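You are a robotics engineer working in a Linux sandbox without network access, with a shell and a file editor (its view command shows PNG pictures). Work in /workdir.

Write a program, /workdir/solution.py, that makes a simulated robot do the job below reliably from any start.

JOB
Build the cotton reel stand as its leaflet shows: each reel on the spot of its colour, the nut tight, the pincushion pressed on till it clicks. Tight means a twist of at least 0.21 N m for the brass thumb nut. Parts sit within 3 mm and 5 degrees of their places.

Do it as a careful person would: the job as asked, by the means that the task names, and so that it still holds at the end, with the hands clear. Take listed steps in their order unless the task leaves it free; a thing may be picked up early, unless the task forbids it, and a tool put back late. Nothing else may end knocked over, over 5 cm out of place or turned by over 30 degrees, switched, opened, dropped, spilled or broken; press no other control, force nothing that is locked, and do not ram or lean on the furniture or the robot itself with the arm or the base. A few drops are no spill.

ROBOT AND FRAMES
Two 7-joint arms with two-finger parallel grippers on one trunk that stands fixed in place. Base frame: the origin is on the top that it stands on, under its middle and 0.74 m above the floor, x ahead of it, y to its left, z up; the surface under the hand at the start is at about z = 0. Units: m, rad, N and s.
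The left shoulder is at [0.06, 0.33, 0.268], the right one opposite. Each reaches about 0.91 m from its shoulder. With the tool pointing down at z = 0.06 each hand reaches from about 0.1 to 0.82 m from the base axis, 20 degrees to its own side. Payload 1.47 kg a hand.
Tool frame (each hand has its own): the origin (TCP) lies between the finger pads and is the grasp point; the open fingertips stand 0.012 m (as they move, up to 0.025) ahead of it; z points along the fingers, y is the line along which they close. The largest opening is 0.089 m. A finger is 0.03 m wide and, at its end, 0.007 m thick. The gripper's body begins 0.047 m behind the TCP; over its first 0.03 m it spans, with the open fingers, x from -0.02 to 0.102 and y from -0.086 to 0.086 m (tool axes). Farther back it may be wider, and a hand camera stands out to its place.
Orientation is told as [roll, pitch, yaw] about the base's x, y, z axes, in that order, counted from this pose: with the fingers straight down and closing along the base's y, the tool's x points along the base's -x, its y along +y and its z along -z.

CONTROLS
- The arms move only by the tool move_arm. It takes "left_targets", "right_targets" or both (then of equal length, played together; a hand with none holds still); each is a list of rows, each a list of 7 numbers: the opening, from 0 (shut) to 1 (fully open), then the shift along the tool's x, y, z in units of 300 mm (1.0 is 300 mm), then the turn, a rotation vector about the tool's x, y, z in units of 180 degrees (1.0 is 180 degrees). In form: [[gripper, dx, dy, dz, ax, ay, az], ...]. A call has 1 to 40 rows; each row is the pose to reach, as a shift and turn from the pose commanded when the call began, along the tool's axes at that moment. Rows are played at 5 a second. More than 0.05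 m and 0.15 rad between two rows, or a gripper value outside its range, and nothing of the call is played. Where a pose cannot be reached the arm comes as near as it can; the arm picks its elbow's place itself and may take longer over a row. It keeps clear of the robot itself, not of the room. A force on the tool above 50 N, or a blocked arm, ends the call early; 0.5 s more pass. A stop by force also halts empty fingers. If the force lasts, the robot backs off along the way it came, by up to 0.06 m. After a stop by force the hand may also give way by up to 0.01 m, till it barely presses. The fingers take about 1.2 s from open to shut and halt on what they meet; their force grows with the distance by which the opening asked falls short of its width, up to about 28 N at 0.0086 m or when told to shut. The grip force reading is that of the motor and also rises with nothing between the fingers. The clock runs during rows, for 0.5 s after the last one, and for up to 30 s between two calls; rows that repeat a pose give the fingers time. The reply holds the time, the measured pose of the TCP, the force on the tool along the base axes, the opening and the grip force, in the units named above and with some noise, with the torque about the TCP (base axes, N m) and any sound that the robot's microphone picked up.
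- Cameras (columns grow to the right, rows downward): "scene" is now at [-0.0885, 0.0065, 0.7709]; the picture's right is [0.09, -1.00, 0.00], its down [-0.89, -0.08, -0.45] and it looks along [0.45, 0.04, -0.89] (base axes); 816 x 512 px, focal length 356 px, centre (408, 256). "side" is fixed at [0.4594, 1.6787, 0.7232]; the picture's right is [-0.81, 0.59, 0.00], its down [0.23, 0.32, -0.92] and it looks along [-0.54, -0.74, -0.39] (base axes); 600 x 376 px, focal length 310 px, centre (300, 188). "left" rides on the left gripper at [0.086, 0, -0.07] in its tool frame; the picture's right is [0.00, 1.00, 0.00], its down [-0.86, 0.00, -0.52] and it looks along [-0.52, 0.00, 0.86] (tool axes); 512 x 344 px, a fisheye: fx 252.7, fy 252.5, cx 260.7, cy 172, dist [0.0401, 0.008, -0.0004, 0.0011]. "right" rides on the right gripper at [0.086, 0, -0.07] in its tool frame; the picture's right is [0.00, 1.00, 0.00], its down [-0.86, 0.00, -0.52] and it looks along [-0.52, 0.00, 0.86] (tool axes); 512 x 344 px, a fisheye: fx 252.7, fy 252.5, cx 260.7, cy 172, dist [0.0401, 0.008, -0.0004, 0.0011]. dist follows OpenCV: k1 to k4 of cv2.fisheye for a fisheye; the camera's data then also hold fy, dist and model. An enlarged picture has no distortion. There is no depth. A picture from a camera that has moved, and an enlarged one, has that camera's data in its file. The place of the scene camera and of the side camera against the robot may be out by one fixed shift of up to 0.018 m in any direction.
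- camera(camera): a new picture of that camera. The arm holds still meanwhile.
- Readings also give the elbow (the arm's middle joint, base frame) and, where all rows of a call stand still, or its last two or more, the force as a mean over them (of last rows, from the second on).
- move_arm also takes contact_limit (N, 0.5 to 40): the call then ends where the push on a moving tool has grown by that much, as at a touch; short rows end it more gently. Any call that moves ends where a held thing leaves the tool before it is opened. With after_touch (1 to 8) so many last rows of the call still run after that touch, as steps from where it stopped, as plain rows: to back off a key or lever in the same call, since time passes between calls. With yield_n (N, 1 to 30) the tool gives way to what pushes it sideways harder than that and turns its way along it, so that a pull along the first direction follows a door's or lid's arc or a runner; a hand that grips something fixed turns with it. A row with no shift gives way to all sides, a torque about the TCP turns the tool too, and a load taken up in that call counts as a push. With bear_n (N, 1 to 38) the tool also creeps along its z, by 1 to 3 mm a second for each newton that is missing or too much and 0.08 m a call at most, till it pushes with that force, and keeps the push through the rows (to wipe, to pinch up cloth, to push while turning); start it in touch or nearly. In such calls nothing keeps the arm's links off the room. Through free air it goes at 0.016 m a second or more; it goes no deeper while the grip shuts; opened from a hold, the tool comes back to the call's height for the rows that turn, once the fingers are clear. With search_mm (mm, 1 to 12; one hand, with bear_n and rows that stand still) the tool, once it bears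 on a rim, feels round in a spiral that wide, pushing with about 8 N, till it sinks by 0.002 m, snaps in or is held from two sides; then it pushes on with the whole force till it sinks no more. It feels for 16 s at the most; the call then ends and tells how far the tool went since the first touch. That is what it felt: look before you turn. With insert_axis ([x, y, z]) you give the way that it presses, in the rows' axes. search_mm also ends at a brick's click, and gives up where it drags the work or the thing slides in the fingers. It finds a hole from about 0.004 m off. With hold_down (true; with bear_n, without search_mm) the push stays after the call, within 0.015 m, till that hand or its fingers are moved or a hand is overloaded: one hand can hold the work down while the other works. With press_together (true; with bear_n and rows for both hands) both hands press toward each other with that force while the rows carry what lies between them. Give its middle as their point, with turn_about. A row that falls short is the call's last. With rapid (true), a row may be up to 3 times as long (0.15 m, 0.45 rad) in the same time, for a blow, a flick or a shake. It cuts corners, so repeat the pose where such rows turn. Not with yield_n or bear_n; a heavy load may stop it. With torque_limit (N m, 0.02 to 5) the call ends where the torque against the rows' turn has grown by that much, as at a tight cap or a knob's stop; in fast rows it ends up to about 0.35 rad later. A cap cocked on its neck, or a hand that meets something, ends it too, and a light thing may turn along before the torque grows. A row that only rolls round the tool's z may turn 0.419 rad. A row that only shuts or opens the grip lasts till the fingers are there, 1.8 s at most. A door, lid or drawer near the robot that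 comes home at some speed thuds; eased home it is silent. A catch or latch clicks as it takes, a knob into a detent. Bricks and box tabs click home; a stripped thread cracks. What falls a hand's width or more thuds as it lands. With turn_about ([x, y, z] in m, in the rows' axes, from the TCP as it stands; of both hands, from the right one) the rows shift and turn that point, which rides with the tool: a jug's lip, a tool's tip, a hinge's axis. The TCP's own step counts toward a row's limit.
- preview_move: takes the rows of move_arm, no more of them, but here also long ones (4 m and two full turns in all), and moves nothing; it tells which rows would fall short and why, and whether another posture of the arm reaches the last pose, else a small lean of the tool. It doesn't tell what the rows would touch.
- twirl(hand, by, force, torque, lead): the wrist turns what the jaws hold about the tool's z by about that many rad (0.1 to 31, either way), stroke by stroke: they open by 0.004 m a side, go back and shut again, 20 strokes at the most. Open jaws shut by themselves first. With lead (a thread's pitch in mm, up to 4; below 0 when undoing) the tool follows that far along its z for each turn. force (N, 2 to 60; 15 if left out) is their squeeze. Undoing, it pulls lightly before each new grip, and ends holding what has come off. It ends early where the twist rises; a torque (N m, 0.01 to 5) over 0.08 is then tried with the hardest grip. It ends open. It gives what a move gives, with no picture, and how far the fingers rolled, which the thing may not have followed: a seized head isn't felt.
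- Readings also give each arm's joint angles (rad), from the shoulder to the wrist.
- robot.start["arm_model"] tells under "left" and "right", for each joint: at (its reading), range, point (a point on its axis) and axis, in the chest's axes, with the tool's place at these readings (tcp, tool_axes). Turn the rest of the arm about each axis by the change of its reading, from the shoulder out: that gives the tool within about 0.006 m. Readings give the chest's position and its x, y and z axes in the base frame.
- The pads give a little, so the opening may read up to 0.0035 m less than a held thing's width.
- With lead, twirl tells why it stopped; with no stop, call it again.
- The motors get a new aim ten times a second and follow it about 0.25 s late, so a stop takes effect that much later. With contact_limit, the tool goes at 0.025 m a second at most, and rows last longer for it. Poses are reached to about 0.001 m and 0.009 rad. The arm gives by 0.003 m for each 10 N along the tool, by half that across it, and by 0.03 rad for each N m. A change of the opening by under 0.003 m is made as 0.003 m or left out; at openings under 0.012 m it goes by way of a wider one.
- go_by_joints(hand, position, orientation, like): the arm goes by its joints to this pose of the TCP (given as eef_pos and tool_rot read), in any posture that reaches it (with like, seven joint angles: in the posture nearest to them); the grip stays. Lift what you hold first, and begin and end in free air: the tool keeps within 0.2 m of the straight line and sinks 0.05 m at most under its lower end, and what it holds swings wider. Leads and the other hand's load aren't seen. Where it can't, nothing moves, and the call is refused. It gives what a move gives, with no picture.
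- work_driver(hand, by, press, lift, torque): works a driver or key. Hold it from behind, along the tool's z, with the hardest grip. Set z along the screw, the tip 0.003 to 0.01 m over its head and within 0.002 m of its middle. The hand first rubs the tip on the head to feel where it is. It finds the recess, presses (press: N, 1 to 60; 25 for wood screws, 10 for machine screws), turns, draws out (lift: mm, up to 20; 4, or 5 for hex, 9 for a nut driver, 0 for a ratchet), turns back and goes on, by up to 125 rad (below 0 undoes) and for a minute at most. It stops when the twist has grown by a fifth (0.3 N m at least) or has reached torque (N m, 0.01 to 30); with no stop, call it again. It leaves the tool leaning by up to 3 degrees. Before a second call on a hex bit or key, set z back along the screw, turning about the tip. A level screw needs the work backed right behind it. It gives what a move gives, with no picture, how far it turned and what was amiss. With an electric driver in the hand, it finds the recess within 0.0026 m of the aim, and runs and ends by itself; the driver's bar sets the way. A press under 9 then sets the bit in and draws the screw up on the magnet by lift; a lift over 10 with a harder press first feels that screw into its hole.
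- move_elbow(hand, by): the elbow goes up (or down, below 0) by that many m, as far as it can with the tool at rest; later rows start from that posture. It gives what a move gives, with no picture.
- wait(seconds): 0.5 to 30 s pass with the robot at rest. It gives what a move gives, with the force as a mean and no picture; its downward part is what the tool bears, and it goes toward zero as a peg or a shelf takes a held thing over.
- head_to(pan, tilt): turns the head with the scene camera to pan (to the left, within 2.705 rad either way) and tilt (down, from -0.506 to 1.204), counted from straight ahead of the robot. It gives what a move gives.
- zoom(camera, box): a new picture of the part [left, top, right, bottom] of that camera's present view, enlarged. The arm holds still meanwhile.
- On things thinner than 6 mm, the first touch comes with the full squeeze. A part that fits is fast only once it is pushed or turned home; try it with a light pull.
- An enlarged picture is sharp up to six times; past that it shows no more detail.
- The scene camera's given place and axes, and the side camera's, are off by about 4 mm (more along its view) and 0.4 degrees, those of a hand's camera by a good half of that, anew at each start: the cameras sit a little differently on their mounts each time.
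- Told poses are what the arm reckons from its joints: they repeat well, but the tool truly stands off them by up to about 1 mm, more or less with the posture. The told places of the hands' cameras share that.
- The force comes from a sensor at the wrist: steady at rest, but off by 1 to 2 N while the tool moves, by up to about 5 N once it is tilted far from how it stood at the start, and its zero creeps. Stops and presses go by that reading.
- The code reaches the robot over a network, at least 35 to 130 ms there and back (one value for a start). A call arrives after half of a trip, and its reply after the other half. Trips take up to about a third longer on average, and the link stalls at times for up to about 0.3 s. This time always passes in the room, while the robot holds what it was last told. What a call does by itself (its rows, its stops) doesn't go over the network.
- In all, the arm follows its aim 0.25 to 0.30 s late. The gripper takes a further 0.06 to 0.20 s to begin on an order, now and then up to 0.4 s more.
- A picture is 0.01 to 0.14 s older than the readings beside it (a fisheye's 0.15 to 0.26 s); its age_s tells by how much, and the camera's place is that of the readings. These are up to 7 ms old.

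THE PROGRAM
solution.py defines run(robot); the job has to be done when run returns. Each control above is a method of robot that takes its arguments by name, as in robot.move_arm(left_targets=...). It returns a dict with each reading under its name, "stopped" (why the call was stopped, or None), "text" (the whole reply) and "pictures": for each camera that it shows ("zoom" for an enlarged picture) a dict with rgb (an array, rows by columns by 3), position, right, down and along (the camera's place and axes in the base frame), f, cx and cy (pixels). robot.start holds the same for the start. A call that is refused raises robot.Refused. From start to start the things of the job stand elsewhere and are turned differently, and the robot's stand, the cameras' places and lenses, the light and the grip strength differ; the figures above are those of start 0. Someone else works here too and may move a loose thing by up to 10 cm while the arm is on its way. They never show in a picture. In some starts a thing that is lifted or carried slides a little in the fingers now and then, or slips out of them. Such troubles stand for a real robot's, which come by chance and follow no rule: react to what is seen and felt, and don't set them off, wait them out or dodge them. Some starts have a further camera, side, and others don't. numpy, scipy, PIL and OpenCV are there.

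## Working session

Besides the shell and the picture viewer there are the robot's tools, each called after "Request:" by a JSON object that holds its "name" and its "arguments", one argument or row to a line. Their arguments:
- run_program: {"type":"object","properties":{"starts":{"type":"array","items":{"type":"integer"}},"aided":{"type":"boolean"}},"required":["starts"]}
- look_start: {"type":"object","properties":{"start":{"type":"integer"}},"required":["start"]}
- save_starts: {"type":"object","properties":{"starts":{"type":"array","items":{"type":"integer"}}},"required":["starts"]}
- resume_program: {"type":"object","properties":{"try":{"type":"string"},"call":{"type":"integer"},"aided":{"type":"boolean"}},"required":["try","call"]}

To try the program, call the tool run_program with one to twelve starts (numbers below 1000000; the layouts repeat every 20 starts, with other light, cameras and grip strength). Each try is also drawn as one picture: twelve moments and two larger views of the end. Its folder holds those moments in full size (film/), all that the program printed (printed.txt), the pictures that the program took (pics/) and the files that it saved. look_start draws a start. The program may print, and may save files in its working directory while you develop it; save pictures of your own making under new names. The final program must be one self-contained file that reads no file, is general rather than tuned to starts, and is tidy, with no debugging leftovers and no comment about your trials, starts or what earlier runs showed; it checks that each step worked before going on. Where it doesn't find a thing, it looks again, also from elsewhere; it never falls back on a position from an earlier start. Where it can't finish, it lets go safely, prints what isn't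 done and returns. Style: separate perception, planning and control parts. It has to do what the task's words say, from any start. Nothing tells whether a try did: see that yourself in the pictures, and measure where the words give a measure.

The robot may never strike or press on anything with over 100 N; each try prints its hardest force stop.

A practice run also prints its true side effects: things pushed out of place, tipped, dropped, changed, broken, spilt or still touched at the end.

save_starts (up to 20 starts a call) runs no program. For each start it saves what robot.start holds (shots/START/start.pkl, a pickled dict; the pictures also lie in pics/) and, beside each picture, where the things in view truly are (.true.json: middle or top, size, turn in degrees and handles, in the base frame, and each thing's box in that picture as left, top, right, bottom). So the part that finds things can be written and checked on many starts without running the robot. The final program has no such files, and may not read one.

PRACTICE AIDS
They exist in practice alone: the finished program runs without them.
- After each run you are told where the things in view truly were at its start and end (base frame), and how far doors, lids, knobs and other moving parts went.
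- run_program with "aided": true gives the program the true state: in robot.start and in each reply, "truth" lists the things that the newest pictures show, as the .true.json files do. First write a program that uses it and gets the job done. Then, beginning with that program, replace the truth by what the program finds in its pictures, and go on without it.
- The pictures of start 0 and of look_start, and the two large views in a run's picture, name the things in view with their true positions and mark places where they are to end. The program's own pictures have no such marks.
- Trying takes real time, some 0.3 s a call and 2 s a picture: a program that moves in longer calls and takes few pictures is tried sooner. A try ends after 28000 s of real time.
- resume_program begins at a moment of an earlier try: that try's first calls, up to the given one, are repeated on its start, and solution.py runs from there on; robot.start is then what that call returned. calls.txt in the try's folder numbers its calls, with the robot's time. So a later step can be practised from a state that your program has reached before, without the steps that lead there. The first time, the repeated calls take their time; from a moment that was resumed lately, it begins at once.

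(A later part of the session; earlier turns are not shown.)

View /tmp/m.png

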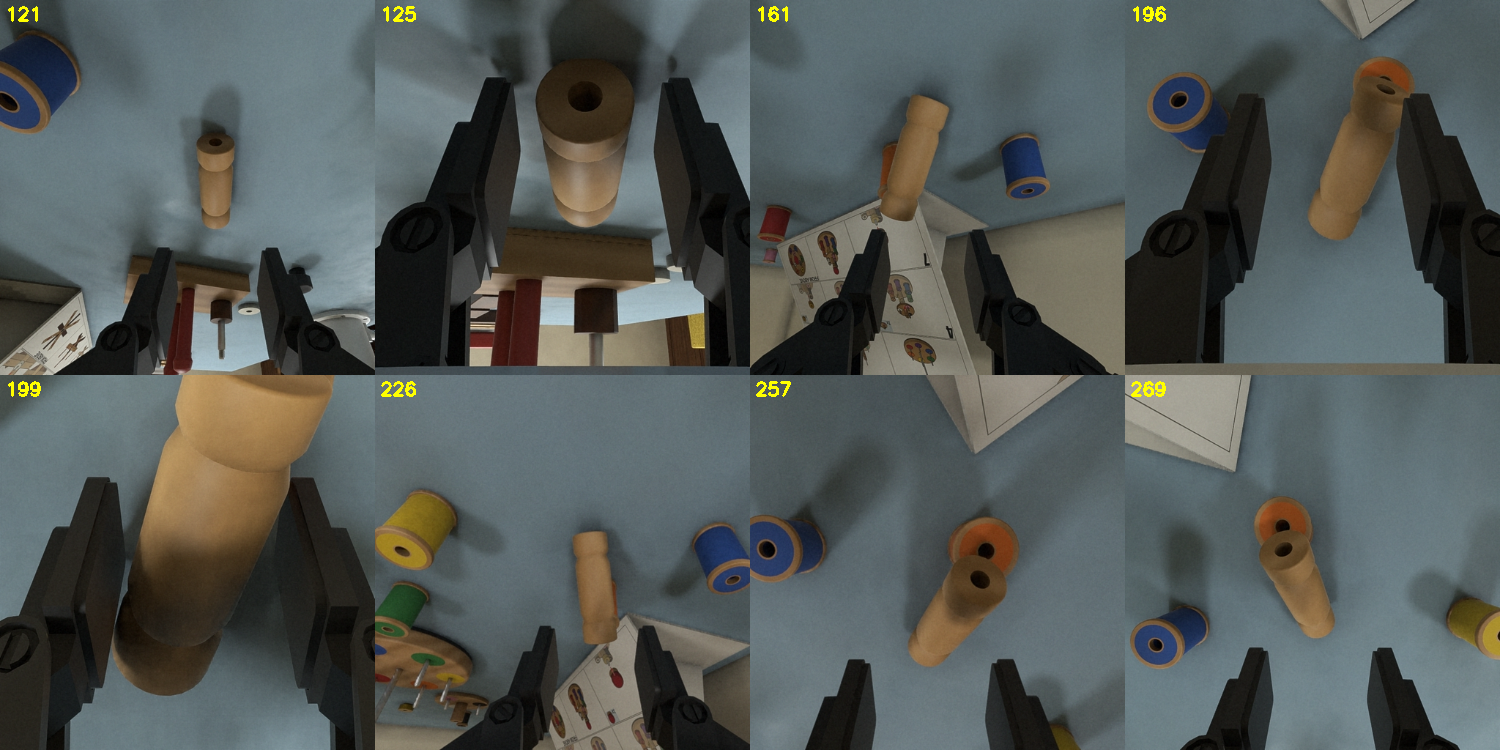

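```bash
cd /workdir && ./build.sh && cmp solution.py /tmp/solution_054.py; cat src/40_task.py
```

```text
2487 solution.py
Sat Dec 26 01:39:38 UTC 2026


# ======================================================================================
# The job
# ======================================================================================

ATTEMPTS = 7
RELAYS = 5                                      # moves that may be needed to get at one part
REFUSALS = 8                                    # ways that are offered to the robot in a row
PARKED, LOOKOUT = (0.7, 0.48), (-0.35, 0.55)    # how far out and how high an idle arm is
EASY_REACH, BUILDING_REACH = 0.35, 0.58         # from the shoulder to the stand
STAND_SURROUND = 0.2                            # within this, the stand may hem a part in
TOUCH_FORCE, SLIDE_FORCE = 8.0, 10.0
PRESS_FORCES = (22.0, 30.0, 38.0)
PUSH_WIDTH = 0.013                              # the fingertips straddle the rod
HEIGHT_TOLERANCE, TWIST_TOLERANCE = 0.003, 0.035
NUT_TORQUE, LEAST_NUT_TORQUE = 0.32, 0.22       # aimed at, and accepted from a weak grip


class Unfinished(Exception):
    """The job can't be taken any further."""


def to_seat(world, arm, held):
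    return seatings(held, world.seat(held.shape)) if arm.calibrated else []


class Job:
    """Builds the stand step by step. Between two steps both arms are parked."""

    def __init__(self, robot):
        self.link = Link(robot)
        self.head = Head(self.link)
        self.arms = [Arm(self.link, side) for side in ("left", "right")]
        self.world = World()
        self.tight = self.pressed = False

    def build(self):
        self.look_round()
        for shape in LOOSE_PARTS:
            self.persist(self.clear_ahead, shape)
        for shape in LOOSE_PARTS:
            self.persist(self.mount, shape)
            if shape in (TIER, NUT):
                self.persist(self.square_tier)
            if shape is NUT:
                self.persist(self.tighten)
        self.persist(self.press_home)

    def undone(self):
        left = [f"the {shape.name} is not in its place" for shape in self.world.loose()]
        return (left + ["the nut is not tight"] * (not self.tight)
                + ["the pincushion is not pressed on"] * (not self.pressed))

    def persist(self, step, *arguments):
        """Repeats a step till it works."""
        self.forget_refusals()
        for _ in range(ATTEMPTS):
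            try:
                return step(*arguments)
            except Mishap as mishap:
                print(f"Trying again: {mishap}.")
                self.withdraw()
        raise Unfinished(f"{ATTEMPTS} attempts at one step failed")

    def forget_refusals(self):
        for arm in self.arms:
            arm.refused.clear()

    # ---- Getting about ---------------------------------------------------------------

    def other(self, arm):
        return self.arms[1 - self.arms.index(arm)]

    def arms_by_ease(self):
        """The arms, from the one that has the stand most easily in reach."""
        base = self.world.parts[BASE].origin
        return sorted(self.arms, key=lambda arm: abs(arm.chain.reach(base) - EASY_REACH))

    def builders(self):
        return [arm for arm in self.arms_by_ease() if arm.calibrated]

    def obstacles(self, arm, without=None, world=None):
        return Obstacles.of(world or self.world, arm.chain, self.other(arm).posture,
                            arm.held.shape if arm.held else without, arm.refused)

    def planner(self, arm):
        width = open_width(arm.held, RELEASE_CLEARANCE) if arm.held else arm.opening
        return Planner(arm.chain, self.obstacles(arm), width, arm.held)

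    def go(self, arm, targets):
        """Takes the arm to above the best of the targets; returns the way, or None."""
        for _ in range(REFUSALS):
            way = next(self.planner(arm).ways(arm.posture, arm.pose, targets), None)
            if way is None or arm.follow(way):
                return way
        return None

    def rest(self, arm, place=PARKED):
        targets = rest_poses(arm.chain, *place)
        while not (any(arm.pose.is_near(t.pose) for t in targets) or self.go(arm, targets)):
            if not self.back_out(arm):
                raise Mishap(f"the {arm.side} arm has no way to its rest")
        arm.trail.clear()
        level = self.planner(arm).level_elbow(arm.posture)
        if level and abs(arm.posture.joints[2]) > 0.15:
            arm.take_posture(level)

    def back_out(self, arm):
        """Undoes the last leg of the way by which the arm came; tells whether there was room."""
        if not arm.trail:
            return False
        leg = arm.trail[-1]
        if isinstance(leg[0], Frame):
            leg = line(arm.pose, leg[0]) + leg[1:]
            if not self.planner(arm).trace(arm.posture, leg):
                return False
        return arm.take(leg) and bool(arm.trail.pop())

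    def rest_both(self, place=PARKED):
        """Parks both arms, first the one whose hand is lower."""
        for arm in sorted(self.arms, key=lambda arm: arm.pose.origin[2]):
            self.rest(arm, place)

    def withdraw(self):
        """After a mishap, takes the hands up and away from whatever they were at."""
        for arm in self.arms:
            try:
                if arm.held and not arm.holds(arm.held):
                    self.world.note_drop(arm.pose.carry(arm.held).resting_on(0.0))
                    arm.held = None
                if not arm.held and arm.width == 0:
                    arm.set_width(arm.opening + 2 * RELEASE_CLEARANCE)
                if arm.pose.origin[2] < 0.22 and not self.planner(arm).is_jammed(arm.posture):
                    arm.rise(min(0.22 - arm.pose.origin[2], LOOK_RISE))
                if not arm.held:
                    self.rest(arm)
            except Mishap as mishap:
                print(f"While withdrawing: {mishap}.")

    # ---- Finding things --------------------------------------------------------------

    def look_round(self):
        """Learns the room, finds every part and calibrates the cameras."""
        self.persist(self.find_room)
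        self.persist(self.find_base)
        for arm in self.arms:
            self.persist(self.calibrate, arm)
        self.persist(self.align_head)
        self.persist(self.rest_both)
        for shape in LOOSE_PARTS:
            if shape not in self.world.parts:
                self.persist(self.sweep, shape)

    def find_room(self):
        for pan in (-0.12, -0.35, 0.1):
            self.head.aim(pan)
            self.world.read_room(self.head.look())
            if self.world.walls:
                return
        raise Unfinished("the ends of the table can't be seen")

    def survey(self):
        """A sharp picture of the table from the head, with the arms out of its way."""
        self.rest_both(LOOKOUT)
        self.world.read_room(self.head.look())
        right = max(self.world.walls[1], -0.75)
        return self.head.look_closely(np.array([(x, y, 0.0) for x in (0.0, 0.68)
                                                for y in (right, 0.6)]))

    def find_base(self):
        self.world.read_table(self.head.view_of(self.survey()))
        if BASE not in self.world.parts:
            self.sweep(BASE)

    def align_head(self):
        """Corrects the told place of the head's camera by the base, and reads the table anew."""
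        picture, base = self.survey(), self.world.parts[BASE]
        view = self.head.view_of(picture)
        for seen, score in sightings(view, resting_poses(BASE)):
            shift = base.origin - fit_resting(view, seen, loose_height=True).body.origin
            if score > SEEN and np.linalg.norm(shift) < 0.03:
                self.head.shift = shift
        self.world.read_table(self.head.view_of(picture))

    def calibrate(self, arm):
        """Finds how the hand's camera sits on its mount, from views of the bare base.

        An arm that is too far from the base for that only hands parts over.
        """
        self.find_lost()
        far = arm.chain.reach(self.world.parts[BASE].origin) > BUILDING_REACH
        if far and arm is not self.arms_by_ease()[0]:
            return
        self.rest(self.other(arm))
        views, fits = [], []
        for quarter in range(4):
            base = self.world.parts[BASE]
            if not self.go(arm, calibration_viewpoints(arm.chain, base, quarter)):
                continue
            view = arm.look(ball(base.middle, 1.25 * BASE.radius))
            if self.world.spot(view, [BASE]):
                views.append(view)
                fits.append(fit_resting(view, self.world.parts[BASE], loose_height=True))
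        if len(views) < 2:
            self.world.lost.add(BASE)
            raise Mishap(f"the {arm.side} hand did not see the base twice")
        mount_error, base, miss = calibrate(views, fits)
        if miss > 0.0005:
            raise Mishap(f"the {arm.side} hand's views of the base disagree")
        arm.mount_error, arm.calibrated = mount_error, True
        self.world.note(base)

    def find_lost(self):
        """Looks for parts that have gone from their places: from the head, then with the hands.

        Any other part that does not show upright may have been knocked over.
        """
        world = self.world
        if world.lost:
            world.fallen |= world.lost
            view, wanted = self.head.view_of(self.survey()), {*world.lost, *world.loose()}
            unseen = wanted - world.spot(view, wanted)
            if unseen - world.fallen:
                world.fallen |= unseen
                world.spot(view, wanted)
            while world.lost:
                self.sweep(next(iter(world.lost)))
            self.rest_both()

    def sweep(self, shape):
        """Looks over the table with the hands, first where the arms hide it from the head."""
        near = [arm.chain.shoulder * [1.5, 1.4, 0.0] for arm in self.arms]
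        if shape in self.world.parts:
            near = [self.world.parts[shape].origin]
        for point in search_points(self.world, near):
            for arm in sorted(self.arms, key=lambda arm: arm.chain.reach(point)):
                self.rest(self.other(arm))
                if self.go(arm, viewpoints(point, YAWS[::2], 0.3, 0.13)):
                    view = arm.look(ball(point, 0.3))
                    if shape in self.world.spot(view, {shape, *self.world.loose()}):
                        return self.rest(arm)
                    break
        raise Unfinished(f"the {shape.name} can't be found")

    # ---- Taking a part ---------------------------------------------------------------

    def holder(self):
        return next((arm for arm in self.arms if arm.held), None)

    def plan_fetch(self, world, shape, destinations):
        """The best way to a part from which an arm can go on to destinations(arm, held).

        Returns the arm and its way, or None. Grasps that its camera can't watch come last.
        """
        body = world.parts[shape]
        obstacles = {arm: self.obstacles(arm, shape, world) for arm in self.arms}
        clearances, others = (FINGER_CLEARANCE, RELEASE_CLEARANCE), obstacles[self.arms[0]]
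        for blind, clearance, poses in itertools.product((False, True), clearances, grasps(body)):
            group = [pose for pose in poses if others.hide(body, pose) == blind]
            ways = {arm: way_to_fetch(arm.chain, obstacles[arm], arm.posture, body, group,
                                      clearance, partial(destinations, arm)) for arm in self.arms}
            if any(ways.values()):
                return min((item for item in ways.items() if item[1]), key=lambda i: i[1].cost)
        return None

    def fetch(self, shape, destinations):
        """Takes a part with an arm that can go on to destinations(arm, held); None if none can.

        After a grasp that fails, the next one comes from another side.
        """
        for _ in range(REFUSALS):
            plan = self.plan_fetch(self.world, shape, destinations)
            if plan is None:
                return None
            arm, way = plan
            arm.set_width(way.opening)
            if arm.follow(way):
                arm.refused.append(partial(way.target.is_near, distance=0.03, angle=0.9))
                self.grasp(arm, self.world.parts[shape], way)
                arm.refused.pop()
                return arm
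            self.rest(arm)
        raise Mishap(f"the robot refused every way to the {shape.name}")

    def grasp(self, arm, expected, way):
        """From the end of the way to a part, looks at it, goes down and grips it."""
        shape, world, planned = expected.shape, self.world, way.target
        if shape not in world.spot(arm.look(ball(expected.middle, 0.12)), world.loose()):
            world.lost.add(shape)
            raise Mishap(f"the {shape.name} is not where it was")
        body = world.parts[shape]
        if abs(body.axes[2, 2] - expected.axes[2, 2]) > 0.5:
            raise Mishap(f"the {shape.name} rests another way up than it seemed")
        target = min(itertools.chain(*grasps(body)), key=lambda pose: sum(pose.gap_to(planned)))
        planner = Planner(arm.chain, self.obstacles(arm, shape), arm.width)
        if not target.is_near(planned, 0.02, 0.2) or planner.crowding(target, 0.001) == np.inf:
            raise Mishap(f"things round the {shape.name} have moved")
        astray = abs(arm.posture.joints - way.posture.joints).max() > 0.2
        if astray and not planner.trace(arm.posture, line(arm.pose, target)):
            raise Mishap(f"the {arm.side} arm has no room to go down to the {shape.name}")
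        arm.travel(line(arm.pose, target.shifted(UP * 0.055)))
        if arm.feel_towards(target, TOUCH_FORCE)["stopped"]:
            raise Mishap(f"the fingers met something beside the {shape.name}")
        self.measure_between_fingers(arm, body)
        arm.set_width(0.0)
        if not arm.holds(in_hand(target, body)):
            raise Mishap(f"the fingers did not close on the {shape.name}")
        arm.held = self.measure_between_fingers(arm, body)
        arm.rise(LOOK_RISE)

    def measure_between_fingers(self, arm, body):
        """The part in the tool's frame. Where its edges show badly, its colours have to do."""
        view = arm.look(ball(body.middle, 1.5 * max(body.shape.radius, body.shape.height / 2)))
        in_front = self.world.nearer_than(body, view.camera.position)
        fit = fit_resting(view, body, in_front)
        if fit.support > TRACKED and fit.body.is_near(body, 0.007):
            return in_hand(view.tool, fit.body)
        if resemblance(view, body, in_front=in_front).item() > GLIMPSED:
            return in_hand(view.tool, body)
        raise Mishap(f"the {body.shape.name} is not between the fingers")

    def carry(self, shape, destinations):
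        """Takes a part to above one of destinations(arm, held); returns the way, or None."""
        arm = self.holder() or self.fetch(shape, destinations)
        return arm and self.go(arm, destinations(arm, arm.held))

    def move_aside(self, shape):
        """Puts a part on a free spot, upright if that can be done; tells whether it could."""
        world = self.world
        spots = free_spots(shape, world, self.obstacles(self.arms_by_ease()[0]),
                           [arm.chain for arm in self.arms])
        for lean in (0.0,) if world.parts[shape].upright else (0.0, *shape.leans):
            way = self.carry(shape, lambda _, held: set_downs(held, spots, lean))
            if way:
                arm = self.holder()
                arm.travel(line(arm.pose, way.target.shifted(UP * 0.03)))
                arm.feel_towards(way.target.shifted(UP * -0.003), TOUCH_FORCE / 2)
                world.note(arm.pose.carry(arm.held).resting_on(0.0))
                arm.let_go(FINGER_CLEARANCE)
                arm.rise(LOOK_RISE)
                self.rest(arm)
                return True
        return False

    def make_room(self, shape):
        """Moves a part to where it is easier to take, or else a part that is in its way."""
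        self.find_lost()
        arm = self.holder()
        for part in [arm.held.shape] if arm else [shape, *self.world.neighbours(shape)]:
            if self.move_aside(part):
                return
            if self.holder():
                raise Mishap(f"the {part.name} can't be set down")
        self.world.lost.add(shape)
        self.forget_refusals()
        raise Mishap(f"the {shape.name} can't be moved")

    def will_be_hemmed_in(self, shape):
        """Whether the stand, built up to this part's turn, will leave no way to take it."""
        future = self.world.at_turn_of(shape)
        apart = np.linalg.norm(future.parts[shape].origin - future.parts[BASE].origin)
        return apart < STAND_SURROUND and not self.plan_fetch(future, shape,
                                                              partial(to_seat, future))

    def clear_ahead(self, shape):
        """Moves a part away from the stand while that is still possible."""
        for _ in range(RELAYS):
            self.find_lost()
            if self.holder() or self.will_be_hemmed_in(shape):
                self.make_room(shape)
            else:
                break

    # ---- Putting a part in its place -------------------------------------------------

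    def bring(self, shape):
        """Takes a part to above its pin, if need be by way of free spots; returns the way."""
        for _ in range(RELAYS):
            arm = self.holder()
            hands_fit = arm is None or arm.held.shape is shape
            way = hands_fit and self.carry(shape, partial(to_seat, self.world))
            if way:
                return way
            self.make_room(shape)
        raise Mishap(f"neither arm can bring the {shape.name} to its place")

    def mount(self, shape):
        """Puts a part on its pin, unless it has slipped on to it, and checks that it is there."""
        world = self.world
        if shape in world.mounted:
            return self.rest_both()
        if shape in world.lost and BASE not in world.lost:
            aside = np.linalg.norm((world.parts[shape].origin - world.seat(shape).origin)[:2])
            if aside < 0.02 and self.is_in_place(self.builders()[0], shape):
                return self.rest_both()
        self.find_lost()
        way, arm = self.bring(shape), self.holder()
        self.link.heard_click = False
        self.slide_down(arm, self.line_up(arm, way))
        arm.let_go(RELEASE_CLEARANCE)
        world.note_drop(world.seat(shape))
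        arm.rise(LOOK_RISE if shape is not COLUMN else 0.11)
        if not self.is_in_place(arm, shape):
            raise Mishap(f"the {shape.name} is not in its place")
        return self.rest_both()

    def line_up(self, arm, way):
        """Over the pin, measures both the stand and the held part; returns where to let go."""
        shape, world = arm.held.shape, self.world
        if not arm.holds(arm.held):
            raise Mishap(f"the {shape.name} slipped out of the fingers")
        foot = way.target.carry(arm.held).origin[2]
        view = arm.look(np.vstack([world.parts[HOST[shape]].rim_points(),
                                   arm.pose.carry(arm.held).rim_points()]))
        fit = fit_held(view, arm.held)
        if fit.support > TRACKED and not view.tool.carry(arm.held).is_near(fit.body, 0.001, 0.03):
            arm.held = in_hand(view.tool, fit.body)
        self.track(arm, HOST[shape], view)
        goal = seating(arm.held, world.seat(shape).at_height(foot), way.target.yaw)
        arm.travel(line(arm.pose, goal.shifted(UP * (entry_height(shape) + 0.005 - foot))))
        return goal

    def track(self, arm, host, view=None):
        """Makes sure that the stand is where it was, and measures it anew.

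        If it doesn't show, the hand comes to the same place from another side next time.
        """
        view = view or arm.look(self.world.parts[host].rim_points())
        if not self.world.track(view, host, arm.held and view.tool.carry(arm.held)):
            arm.refused.append(lambda pose: pose.is_near(view.tool.at_height(pose.origin[2]),
                                                         distance=0.015, angle=0.5))
            if not self.world.spot(view, [BASE]):
                self.world.lost.add(BASE)
            raise Mishap("the stand is not where it was")

    def slide_down(self, arm, goal):
        """Lowers the held part on its pin and feels for the way where it catches.

        A part that wedges well down its pin is left to slide the rest once it is let go.
        """
        shape = arm.held.shape
        threaded = min(entry_height(shape) - 0.015, landing_height(shape) + 0.035)
        low_enough = max(threaded, goal.carry(arm.held).origin[2] + HEIGHT_TOLERANCE)
        for _ in range(4):
            arm.feel_towards(goal, SLIDE_FORCE)
            if not arm.holds(arm.held):
                raise Mishap(f"the {shape.name} slipped out of the fingers")
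            if arm.measured_pose.carry(arm.held).origin[2] < low_enough:
                return
            arm.feel_round()
            goal = arm.pose.at_height(goal.origin[2])
        raise Mishap(f"the {shape.name} does not slide down")

    def inspect(self, arm, shape, height):
        """A part on its pin, seen from several sides till it shows at this height; or None."""
        world, body = self.world, None
        seat = world.seat(shape)
        points = np.vstack([world.parts[HOST[shape]].rim_points(), seat.rim_points()])
        overhead = shape is not COLUMN and np.linalg.norm(arm.pose.origin - seat.origin) < 0.15
        for third in range(-1 if overhead else 0, 3):
            if third < 0 or self.go(arm, inspection_viewpoints(seat, third)):
                view = arm.look(points)
                seen = world.confirm(view, shape, height)
                if not seen and world.track(view, HOST[shape], world.seat(shape)):
                    seen = world.confirm(view, shape, height)
                body = seen or body
                if body and body.origin[2] < height + HEIGHT_TOLERANCE:
                    break
        return body

    def is_in_place(self, arm, shape):
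        """Checks in pictures that a part sits on its pin; one that hangs high gets a push."""
        world = self.world
        height = landing_height(shape)
        body = self.inspect(arm, shape, height)
        if body and body.origin[2] > height + HEIGHT_TOLERANCE:
            self.push_on(self.stand_over(body, PUSH_WIDTH), body, SLIDE_FORCE)
            raise Mishap(f"the {shape.name} hung on its pin")
        if body:
            world.mounted.add(shape)
            world.note(replace(body, origin=world.seat(shape).at_height(height).origin))
        return body is not None

    # ---- Fastening -------------------------------------------------------------------

    def stand_over(self, body, width, grip=None):
        """Brings a hand, opened this wide, right over a part on the stand; returns the arm.

        From there the pads can go straight down to the z of a grip, if one is given.
        """
        shape = body.shape
        height = max(body.origin[2] + shape.height, entry_height(shape)) + 0.035
        for arm in self.builders():
            self.rest(self.other(arm))
            arm.set_width(width)
            end = self.world.seat(shape).at_height(grip or height).origin
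            if self.go(arm, [Target(tool_pose(end, yaw), 0.0, height - end[2]) for yaw in YAWS]):
                self.track(arm, HOST[shape])
                top = self.world.seat(shape).at_height(height - 0.01).origin
                arm.travel([tool_pose(top, arm.pose.yaw)])
                return arm
        raise Mishap(f"neither arm can stand over the {shape.name}")

    def push_on(self, arm, body, force):
        """Pushes on a part's top with the fingertips, and lifts them off again."""
        start = arm.pose
        touching = start.at_height(body.origin[2] + body.shape.height + FINGER_TIP)
        arm.travel(line(start, touching.shifted(UP * 0.005)))
        arm.feel_towards(touching.shifted(UP * -0.015), force, step=0.002)
        arm.travel(line(arm.pose, start))

    def grip_on_stand(self, body):
        """Brings a hand's open fingers round a part on the stand; returns the arm."""
        shape, grip = body.shape, body.origin[2] + body.shape.grip_height
        arm = self.stand_over(body, shape.grip_width + 2 * RELEASE_CLEARANCE, grip)
        if arm.feel_towards(arm.pose.at_height(grip + PAD[2]), TOUCH_FORCE)["stopped"]:
            raise Mishap(f"the fingers met something beside the {shape.name}")
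        return arm

    def square_tier(self):
        """Turns the tier, by its hub or by a reel, till its spots line up with the base's.

        The grip itself may turn it, so it is measured while it is held.
        """
        world = self.world
        self.find_lost()
        if abs(world.tier_twist()) < TWIST_TOLERANCE:
            return
        handle = next(iter(world.riders(TIER)), world.parts[TIER])
        arm = self.grip_on_stand(handle)
        arm.set_width(0.0)
        for _ in range(4):
            self.track(arm, TIER)
            if abs(world.tier_twist()) < TWIST_TOLERANCE / 3:
                break
            back, pivot = turn(UP * -world.tier_twist()), world.seat(TIER).origin
            arm.travel(line(arm.pose, arm.pose.turned(back, pivot)))
            world.note(world.parts[TIER].turned(back, pivot))
        arm.set_width(handle.shape.grip_width + 2 * RELEASE_CLEARANCE)
        arm.rise(0.06)
        self.track(arm, TIER)
        if abs(world.tier_twist()) > TWIST_TOLERANCE:
            raise Mishap("the upper tier is still turned")
        self.rest(arm)

    def press_home(self):
        """Presses the pincushion on till it clicks."""
        self.find_lost()
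        cushion = self.world.parts[CUSHION]
        arm = self.stand_over(cushion, PUSH_WIDTH)
        for force in PRESS_FORCES:
            if not self.link.heard_click:
                self.push_on(arm, cushion, force)
        if not self.link.heard_click:
            raise Mishap("the pincushion did not click")
        self.pressed = True
        self.rest(arm)

    def tighten(self):
        """Runs the nut down its thread till it takes the torque."""
        world = self.world
        self.find_lost()
        arm = self.grip_on_stand(world.parts[NUT])
        took_torque = arm.screw_down(NUT_TORQUE) >= LEAST_NUT_TORQUE
        arm.rise(0.06)
        nut = self.inspect(arm, NUT, ON_THE_ROD[NUT])
        if nut:
            world.note(nut.at_height(max(nut.origin[2], ON_THE_ROD[NUT])))
        if not (took_torque and nut and nut.origin[2] < ON_THE_ROD[NUT] + HEIGHT_TOLERANCE):
            raise Mishap("the nut is not tight yet")
        self.tight = True
        self.rest(arm)

    def let_go_safely(self):
        """Stands whatever is held on the table and takes the hands away."""
        arm = self.holder()
        try:
            if arm:
                self.make_room(arm.held.shape)
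        except Mishap as mishap:
            print(f"Could not set the part down: {mishap}.")
        self.withdraw()


def run(robot):
    job = Job(robot)
    try:
        job.build()
    except Unfinished as reason:
        job.let_go_safely()
        print(f"Stopped because {reason}. Not done: {'; '.join(job.undone())}.")
    else:
        print("The stand is built.")
```

```bash
cd /workdir && cat src/30_control.py; cat src/00_head.py
```

```text
# ======================================================================================
# Control
# ======================================================================================

MOST_ROWS = 40
SETTLE_ROWS = 2                                 # a picture is up to 0.26 s old
SCENE_ZOOM = 2.5


class Mishap(Exception):
    """A step went wrong in a way that a new attempt may mend."""


class Link:
    """The robot, with its latest readings."""

    def __init__(self, robot):
        self.robot = robot
        self.readings = dict(robot.start)
        self.heard_click = False

    def call(self, control, **arguments):
        try:
            reply = getattr(self.robot, control)(**arguments)
        except self.robot.Refused as refusal:
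            raise Mishap(f"{control} was refused: {refusal}") from refusal
        if control != "preview_move":
            self.readings.update(reply)
            self.heard_click |= bool(re.search(r"heard:.*(snap|click)", reply["text"]))
        return reply

    def picture(self, camera, box=None):
        if box is None:
            return self.call("camera", camera=camera)["pictures"][camera]
        return self.call("zoom", camera=camera, box=[int(v) for v in box])["pictures"]["zoom"]


class Head:
    """The scene camera."""

    def __init__(self, link):
        self.link = link
        self.gains = white_balance(link.robot.start["pictures"]["scene"]["rgb"])
        self.shift = np.zeros(3)                # how far its told place is out

    def aim(self, pan):
        self.link.call("head_to", pan=pan, tilt=1.1)

    def look(self):
        return self.view_of(self.link.picture("scene"))

    def look_closely(self, points):
        """The whole picture, made sharper round the points by four enlarged pictures."""
        whole = self.link.picture("scene")
        camera = self.view_of(whole).camera
        size = np.array(camera.size)
        pixels = np.clip(camera.project(points), 0, size)
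        low, high = pixels.min(0), pixels.max(0)
        tile = np.minimum(size * ((high - low) / size).max() * 0.51, size)
        mosaic = dict(whole, **{key: whole[key] * SCENE_ZOOM for key in ("f", "cx", "cy")})
        canvas = cv2.resize(whole["rgb"], None, fx=SCENE_ZOOM, fy=SCENE_ZOOM)
        for corner in itertools.product(*zip(low, high - tile)):
            corner = np.clip(corner, 0, size - tile)
            part = self.link.picture("scene", [*corner, *(corner + tile)])
            scale = mosaic["f"] / part["f"]
            warp = [[scale, 0, mosaic["cx"] - 0.5 - scale * (part["cx"] - 0.5)],
                    [0, scale, mosaic["cy"] - 0.5 - scale * (part["cy"] - 0.5)]]
            cv2.warpAffine(part["rgb"], np.array(warp), canvas.shape[1::-1], canvas,
                           borderMode=cv2.BORDER_TRANSPARENT)
        return dict(mosaic, rgb=canvas)

    def view_of(self, picture):
        return View(dict(picture, position=np.add(picture["position"], self.shift)), self.gains)


class Arm:
    """One arm with its fingers and its camera."""

    def __init__(self, link, side):
        self.link, self.side = link, side
        start = link.robot.start
        self.chain = Chain(start["arm_model"][side], start["chest position"])
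        self.lens = start["pictures"][side]
        self.gains = white_balance(self.lens["rgb"])
        self.mount_error = np.zeros(6)
        self.calibrated = False                 # only then does it aim well enough for a pin
        self.pose = self.measured_pose          # as commanded: rows count from here
        self.width = min(self.opening, FULL_OPENING)
        self.held = None                        # the part in the fingers, in the tool's frame
        self.refused = []                       # tests for targets that have proved no good
        self.trail = []                         # the way back to its rest, leg by leg

    def reading(self, name):
        return np.array(self.link.readings[f"{self.side}_{name}"])

    @property
    def measured_pose(self):
        rotation = Rotation.from_euler("xyz", self.reading("tool_rot")).as_matrix()
        return Frame(self.reading("eef_pos"), rotation @ TOOL_DOWN)

    @property
    def opening(self):
        return float(self.reading("opening"))

    @property
    def posture(self):
        return self.chain.posture(self.reading("joint angles"))

    def _rows(self, poses):
        rows, previous = [], np.zeros(3)
        for pose in map(self.pose.inverse().carry, poses):
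            spin = rotation_vector(pose.axes)
            if np.linalg.norm(spin - previous) > np.pi:         # more than half a turn
                spin = spin * (1 - 2 * np.pi / np.linalg.norm(spin))
            previous = spin
            rows.append([self.width / FULL_OPENING, *(pose.origin / 0.3), *(spin / np.pi)])
        return {f"{self.side}_targets": np.array(rows).tolist()}

    def can_follow(self, poses):
        """Asks the robot whether it would reach all of the poses."""
        stride = -(-len(poses) // MOST_ROWS)
        reply = self.link.call("preview_move", **self._rows(poses[::-stride][::-1]))
        return f"{self.side} hand would fall short" not in reply["text"]

    def play(self, poses, **limits):
        """Plays one call's rows and keeps track of the commanded pose."""
        start, goal = self.pose, poses[-1]
        reply = self.link.call("move_arm", **self._rows(poses), **limits)
        self.pose, measured = goal, self.measured_pose
        if "row's line" in reply["text"]:
            way = goal.origin - start.origin
            self.pose = goal.shifted(way * ((measured.origin - goal.origin) @ way)
                                     / max(way @ way, 1e-12))
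        distance, angle = self.pose.gap_to(measured)
        if "measured one" in reply["text"] or distance > 0.004 or angle > 0.025:
            self.pose = measured
        return reply

    def travel(self, poses):
        """Follows the poses through free air and comes to rest.

        A touch may shift the commanded pose, so its record is drawn towards the noisy readings.
        """
        poses = poses + poses[-1:] * SETTLE_ROWS
        for first in range(0, len(poses), MOST_ROWS):
            reply = self.play(poses[first:first + MOST_ROWS])
            if reply["stopped"]:
                raise Mishap(f"the {self.side} arm was stopped: {reply['stopped']}")
        self.pose = self.pose.towards(self.measured_pose, 0.5)
        if self.measured_pose.gap_to(poses[-1])[0] > 0.01:
            raise Mishap(f"the {self.side} arm fell short")

    def follow(self, way):
        """Takes the steps of a way as far as the robot agrees; tells whether it got there."""
        for kind, leg in itertools.groupby(way.steps, type):
            leg = list(leg)
            descent = line(way.above, way.target) if leg[-1] is way.steps[-1] else []
            back = [self.posture] if kind is Posture else leg[::-1] + [self.pose]
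            if not self.take(leg, descent):
                self.refused.append(way.target.is_near)
                return False
            self.trail.append(back)
        return True

    def take(self, leg, onward=()):
        """Goes along poses, or into a posture, if the robot agrees to that and the onward poses."""
        if isinstance(leg[-1], Posture):
            return self.take_posture(leg[-1])
        agreed = self.can_follow([*leg, *onward])
        if agreed:
            self.travel(leg)
        return agreed

    def rise(self, height):
        self.travel(line(self.pose, self.pose.shifted(UP * height)))

    def feel_towards(self, goal, force, step=0.012):
        """Goes straight and slowly to the goal, or till the push has grown by the force."""
        return self.play(line(self.pose, goal, step)[:MOST_ROWS], contact_limit=force)

    def feel_round(self):
        """Bears down on a rim and feels round it till the held part sinks."""
        down = (-self.pose.axes[2]).tolist()
        reply = self.play([self.pose] * 3, bear_n=8, search_mm=3, insert_axis=down)
        self.pose = self.measured_pose
        return reply

    def set_width(self, width):
        """Opens the fingers to a width; 0 grips."""
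        self.width = min(width, FULL_OPENING)
        self.play([self.pose])

    def holds(self, held):
        """Whether the fingers stand as far apart as a part in them is wide.

        A part that was taken askew may have turned square.
        """
        shape = held.shape
        least = shape.grip_width if is_square(held) else min(shape.grip_width, shape.height)
        return least - 0.006 < self.opening < gripped_width(held) + 0.003

    def let_go(self, clearance):
        self.set_width(open_width(self.held, clearance))
        self.held = None

    def take_posture(self, posture):
        """Moves the elbow while the tool stays where it is; tells whether the robot agreed."""
        orientation = Rotation.from_matrix(self.pose.axes @ TOOL_DOWN).as_euler("xyz")
        try:
            self.link.call("go_by_joints", hand=self.side, position=self.pose.origin.tolist(),
                           orientation=orientation.tolist(), like=posture.joints.tolist())
        except Mishap:
            return False
        return True

    def screw_down(self, torque):
        """Turns a nut along its thread; returns the twist that it came to take.

        Fingers that slip short of the torque take hold anew, twice at the most.
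        """
        slips = []
        for _ in range(10):
            stopped = self.link.call("twirl", hand=self.side, by=9.0, torque=torque,
                                     lead=THREAD_PITCH_MM)["stopped"] or ""
            self.pose, self.width = self.measured_pose, min(self.opening, FULL_OPENING)
            if "torque asked" in stopped:
                return torque
            slip = re.findall(r"slip, at about ([\d.]+) N m", stopped)
            slips += map(float, slip)
            if len(slips) > 2 or (stopped and not slip):
                break
        return max(slips, default=0.0)

    def look(self, points):
        """An enlarged picture of the hand's camera that holds the points, as far as it can."""
        local = self.measured_pose.carry(HAND_CAMERA).inverse().point(points)
        local[:, 2] = np.maximum(local[:, 2], 0.01)
        lens, size = self.lens, np.array(self.lens["rgb"].shape[1::-1])
        matrix = np.array([[lens["f"], 0, lens["cx"]], [0, lens["fy"], lens["cy"]], [0, 0, 1]])
        pixels = cv2.fisheye.distortPoints((local[:, :2] / local[:, 2:])[None], matrix,
                                           np.array(lens["dist"], float))[0]
        low, high = np.clip([pixels.min(0), pixels.max(0)], 0, size)
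        side = np.clip((high - low).max(), 90, size.min())
        corner = np.clip((low + high - side) / 2, 0, size - side)
        picture = self.link.picture(self.side, [*corner, *(corner + side)])
        return View(picture, self.gains, self.mount_error, self.opening)
"""Builds the cotton reel stand in the order of its leaflet.

The column goes on the rod, the six large reels on their spots, then the upper tier, the three
small reels, the thumb nut and the pincushion. The file has five parts: the kit's description,
perception, planning, control, and the job that ties them together. Units are m, rad and N.
"""
import copy
import itertools
import re
from dataclasses import dataclass, replace
from functools import lru_cache, partial
from typing import NamedTuple

import cv2
import numpy as np
from scipy.ndimage import maximum_filter1d
from scipy.optimize import least_squares
from scipy.spatial.distance import cdist
from scipy.spatial.transform import Rotation

# ======================================================================================
# The kit and the hand
# ======================================================================================

UP = np.array([0.0, 0.0, 1.0])


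def turn(vector):
    """The rotation matrix of a rotation vector."""
    return cv2.Rodrigues(np.asarray(vector, float))[0]


def rotation_vector(matrix):
    return Rotation.from_matrix(matrix).as_rotvec()


def wrap(angle):
    return (angle + np.pi) % (2 * np.pi) - np.pi


def heading(angle):
    """The level unit vector at this angle from the base's x."""
    return np.array([np.cos(angle), np.sin(angle), 0.0])


RING = np.array([heading(a) for a in np.arange(48) * np.pi / 24])
FLATS = 0.001                                   # a part on its side lies this much lower


def ball(centre, radius):
    """Six points that span a ball."""
    return centre + radius * np.vstack([np.eye(3), -np.eye(3)])


class Solid(NamedTuple):
    """A cone frustum, or a flat disc, parallel to the axis of its part."""
    material: str
    r0: float
    z0: float
    r1: float
    z1: float
    x: float = 0.0
    y: float = 0.0

    def placed(self, frame):
        """The solid of an upright part that stands at this frame."""
        x, y, rise = frame.point([self.x, self.y, 0.0])
        return self._replace(z0=self.z0 + rise, z1=self.z1 + rise, x=x, y=y)


@dataclass(frozen=True, eq=False)
class Shape:
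    """A part, with its origin in the middle of its foot and z along its bore."""
    name: str
    solids: tuple
    radius: float
    height: float
    grip_width: float = 0.0
    grip_height: float = 0.0                    # where the finger pads take it
    reversible: bool = True                     # both ends are alike
    pins: tuple = ()                            # (colour, x, y, z) of each spot with its pin
    leans: tuple = (np.pi / 2,)                 # how it may come to rest after a fall


@dataclass(frozen=True)
class Frame:
    """A place with its axes, which are the columns of a matrix."""
    origin: np.ndarray
    axes: np.ndarray

    def point(self, local):
        return self.origin + np.asarray(local) @ self.axes.T

    def carry(self, inner):
        """A frame or body that is given in this frame, as it lies outside of it."""
        return replace(inner, origin=self.point(inner.origin), axes=self.axes @ inner.axes)

    def inverse(self):
        return Frame(-self.origin @ self.axes, self.axes.T)

    def shifted(self, shift):
        return replace(self, origin=self.origin + shift)

    def at_height(self, z):
        return self.shifted(UP * (z - self.origin[2]))

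    def turned(self, rotation, pivot):
        return replace(self, origin=pivot + rotation @ (self.origin - pivot),
                       axes=rotation @ self.axes)

    def towards(self, other, share):
        """The frame at this share of the straight way to another."""
        return Frame(self.origin + share * (other.origin - self.origin),
                     self.axes @ turn(share * rotation_vector(self.axes.T @ other.axes)))

    def gap_to(self, other):
        """The distance and the angle between two frames."""
        return (np.linalg.norm(other.origin - self.origin),
                np.linalg.norm(rotation_vector(self.axes.T @ other.axes)))

    def is_near(self, other, distance=0.008, angle=0.12):
        return bool(np.all(np.less(self.gap_to(other), (distance, angle))))

    @property
    def yaw(self):
        return np.arctan2(-self.axes[0, 1], self.axes[1, 1])


@dataclass(frozen=True)
class Body(Frame):
    """A part at a place."""
    shape: Shape

    @property
    def middle(self):
        return self.point(UP * self.shape.height / 2)

    @property
    def upright(self):
        return self.axes[2, 2] > 0.95

    @property
    def bottom(self):
        """The z of its lowest point."""
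        rise, spread = self.axes[2, 2], np.hypot(*self.axes[:2, 2])
        return self.origin[2] + min(0.0, *(z * rise - (r - FLATS) * spread
                                           for s in self.shape.solids
                                           for r, z in ((s.r0, s.z0), (s.r1, s.z1))))

    def resting_on(self, level):
        return self.shifted(UP * (level - self.bottom))

    def facing(self, eye):
        """The same body; of two like ends, the one towards the eye is its top."""
        if self.shape.reversible and (eye - self.middle) @ self.axes[:, 2] < 0:
            return self.turned(turn(self.axes[:, 0] * np.pi), self.middle)
        return self

    def rim_points(self):
        """Points round its foot, its middle and its top."""
        return self.point(np.vstack([RING[::3] * self.shape.radius + UP * z
                                     for z in np.linspace(0, self.shape.height, 3)]))

    def posts(self):
        """Upright cylinders (x, y, radius, top) that hold it."""
        shape = self.shape
        if not self.upright:
            top = self.rim_points()[:, 2].max()
            return [(*self.point(UP * z)[:2], shape.radius, top)
                    for z in np.linspace(0, shape.height, 5)]
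        solids = [s for s in shape.solids if s.z1 > s.z0] if shape.pins else [
            Solid("", shape.radius, 0.0, shape.radius, shape.height)]
        return [(*self.point([s.x, s.y, 0.0])[:2], max(s.r0, s.r1), self.origin[2] + s.z1)
                for s in solids]

    def pin(self, colour):
        """The foot of the pin on the spot of this colour."""
        return next(self.point([x, y, z]) for name, x, y, z in self.shape.pins if name == colour)


def post_distances(posts, points, radii=0.0):
    """For each post, how near the nearest of the spheres is."""
    beside = np.hypot(points[:, :1] - posts[:, 0], points[:, 1:2] - posts[:, 1]) - posts[:, 2]
    above = points[:, 2:] - posts[:, 3]
    outside = np.where((beside > 0) & (above > 0), np.hypot(beside, above),
                       np.maximum(beside, above))
    return (outside - np.reshape(radii, (-1, 1))).min(0)


def _disc(material, radius, z, x=0.0, y=0.0):
    return Solid(material, radius, z, radius, z, x, y)


def _turned(material, *profile):
    return tuple(Solid(material, *a, *b) for a, b in zip(profile, profile[1:]))


def _reel(name, colour, radius, height, label):
    flange, thread = 0.0033, radius - 0.0014
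    solids = (_turned("wood", (radius, 0.0008), (radius, flange))
              + _turned(colour, (thread, flange), (thread, height - flange))
              + _turned("wood", (radius, height - flange), (radius, height - 0.0008))
              + (_disc(colour, label, height), _disc("wood", 0.0049, height),
                 _disc("bore", 0.0036, height)))
    return Shape(name, solids, radius, height, 2 * radius, 0.55 * height)


def _spots(colours, first, ring, radius, z, tip):
    """Coloured spots in a ring, each with a pin: their solids and their places."""
    angles = first + 2 * np.pi * np.arange(len(colours)) / len(colours)
    pins = tuple((c, ring * np.cos(a), ring * np.sin(a), z) for c, a in zip(colours, angles))
    solids = tuple(_disc(c, radius, z, x, y) for c, x, y, _ in pins)
    return solids + tuple(Solid("steel", 0.003, z, 0.003, tip, x, y) for _, x, y, _ in pins), pins


LARGE_COLOURS = ("red", "orange", "yellow", "green", "blue", "purple")
SMALL_COLOURS = ("white", "black", "pink")
BASE_TOP, BASE_PIN_TIP, ROD_TIP = 0.026, 0.060, 0.179
TIER_TOP, TIER_PIN_TIP = 0.008, 0.030
THREAD_PITCH_MM, THREAD_START = 1.25, 0.1575   # the nut slides freely down to its thread
CUSHION_SOCKET = 0.010

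_base_spots, _base_pins = _spots(LARGE_COLOURS, 0.0, 0.064, 0.0192, BASE_TOP, BASE_PIN_TIP)
_tier_spots, _tier_pins = _spots(SMALL_COLOURS, np.pi / 6, 0.0372, 0.0155, TIER_TOP, TIER_PIN_TIP)

BASE = Shape("base", _turned("wood", (0.088, 0.003), (0.088, 0.021), (0.084, BASE_TOP))
             + _base_spots + _turned("steel", (0.004, BASE_TOP), (0.004, ROD_TIP)),
             0.088, BASE_TOP, reversible=False, pins=_base_pins, leans=())
COLUMN = Shape("column", _turned("wood", (0.013, 0.001), (0.013, 0.079))
               + (_disc("bore", 0.0043, 0.08),), 0.013, 0.08, 0.026, 0.071)
TIER = Shape("upper tier", _turned("wood", (0.054, 0.0008), (0.054, 0.0072)) + _tier_spots
             + _turned("wood", (0.0115, TIER_TOP), (0.0115, 0.044))
             + (_disc("bore", 0.0043, 0.044),), 0.054, 0.044, 0.023, 0.037, False, _tier_pins, ())
NUT = Shape("thumb nut", _turned("brass", (0.009, 0.0), (0.009, 0.004))
            + _turned("brass", (0.0146, 0.004), (0.0146, 0.014))
            + (_disc("thread", 0.0043, 0.0), _disc("thread", 0.0043, 0.014)),
            0.015, 0.014, 0.030, 0.014, False, leans=(np.pi / 2, np.pi))
CUSHION = Shape("pincushion", _turned("wood", (0.0204, 0.0), (0.0204, 0.0117))
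                + _turned("velvet", (0.0208, 0.0117), (0.0238, 0.0184), (0.0226, 0.0288),
                          (0.0122, 0.0372)), 0.024, 0.038, 0.048, 0.016, False, leans=(1.85, np.pi))
LARGE_REELS = {c: _reel(f"{c} reel", c, 0.016, 0.045, 0.0129) for c in LARGE_COLOURS}
SMALL_REELS = {c: _reel(f"small {c} reel", c, 0.013, 0.032, 0.010) for c in SMALL_COLOURS}
LOOSE_PARTS = (COLUMN, *LARGE_REELS.values(), TIER, *SMALL_REELS.values(), NUT, CUSHION)
ON_THE_ROD = {COLUMN: BASE_TOP, TIER: BASE_TOP + COLUMN.height,
              NUT: BASE_TOP + COLUMN.height + TIER.height, CUSHION: ROD_TIP - CUSHION_SOCKET}
SPOT_COLOUR = {shape: colour for colour, shape in (LARGE_REELS | SMALL_REELS).items()}
HOST = {shape: BASE if step <= LOOSE_PARTS.index(TIER) else TIER
        for step, shape in enumerate(LOOSE_PARTS)}


def seat_on(host, shape):
    """A part at its place on the base or the tier."""
    if shape in ON_THE_ROD:
        return Body(host.at_height(ON_THE_ROD[shape]).origin, host.axes, shape)
    return Body(host.pin(SPOT_COLOUR[shape]), host.axes, shape)


LEAFLET_WIDTH, LEAFLET_HEIGHT, LEAFLET_LEAN = 0.425, 0.265, 0.155


def leaflet_distances(foot, points):
    """How far points are from a leaflet and the room behind it, by the middle of its foot."""
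    x, y, z = np.moveaxis(points - foot, -1, 0)
    before = (z * LEAFLET_LEAN - x * LEAFLET_HEIGHT) / np.hypot(LEAFLET_LEAN, LEAFLET_HEIGHT)
    return np.max([before, abs(y) - LEAFLET_WIDTH / 2, z - LEAFLET_HEIGHT], axis=0)


TOOL_DOWN = np.diag([-1.0, 1.0, -1.0])
FULL_OPENING = 0.0888
FINGER_TIP = 0.0235                             # ahead of the TCP
PAD = np.array([0.0, 0.0, 0.012])               # the point of the pads that is put on a part
HAND_CAMERA = Frame(np.array([0.0857, 0.0, -0.070]),
                    turn([0.0, -0.5437, 0.0]) @ turn(UP * np.pi / 2))


def finger_boxes(opening):
    """Fingers and their links as (low corner, high corner) in the tool's frame."""
    half = opening / 2
    one = (((-0.015, half, 0.005), (0.015, half + 0.007, FINGER_TIP)),
           ((-0.008, half, 0.005), (0.008, half + 0.015, 0.015)),
           ((-0.016, half, -0.016), (0.016, half + 0.015, 0.005)),
           ((-0.015, half - 0.002, -0.047), (0.015, half + 0.022, -0.016)),
           ((-0.007, half + 0.015, -0.075), (0.007, min(half + 0.051, 0.087), -0.032)))
    other = tuple(((x0, -y1, z0), (x1, -y0, z1)) for (x0, y0, z0), (x1, y1, z1) in one)
    return one + other


HAND_BOXES = (((-0.025, -0.052, -0.085), (0.025, 0.052, -0.047)),       # housing
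              ((-0.032, -0.050, -0.120), (0.032, 0.050, -0.085)),
              ((-0.038, -0.046, -0.150), (0.038, 0.046, -0.120)),
              ((-0.057, -0.017, -0.126), (-0.030, 0.017, -0.080)),      # block on its back
              ((0.035, -0.006, -0.130), (0.080, 0.006, -0.090)),        # camera stalk
              ((0.074, -0.018, -0.102), (0.110, 0.018, -0.064)))        # camera
```

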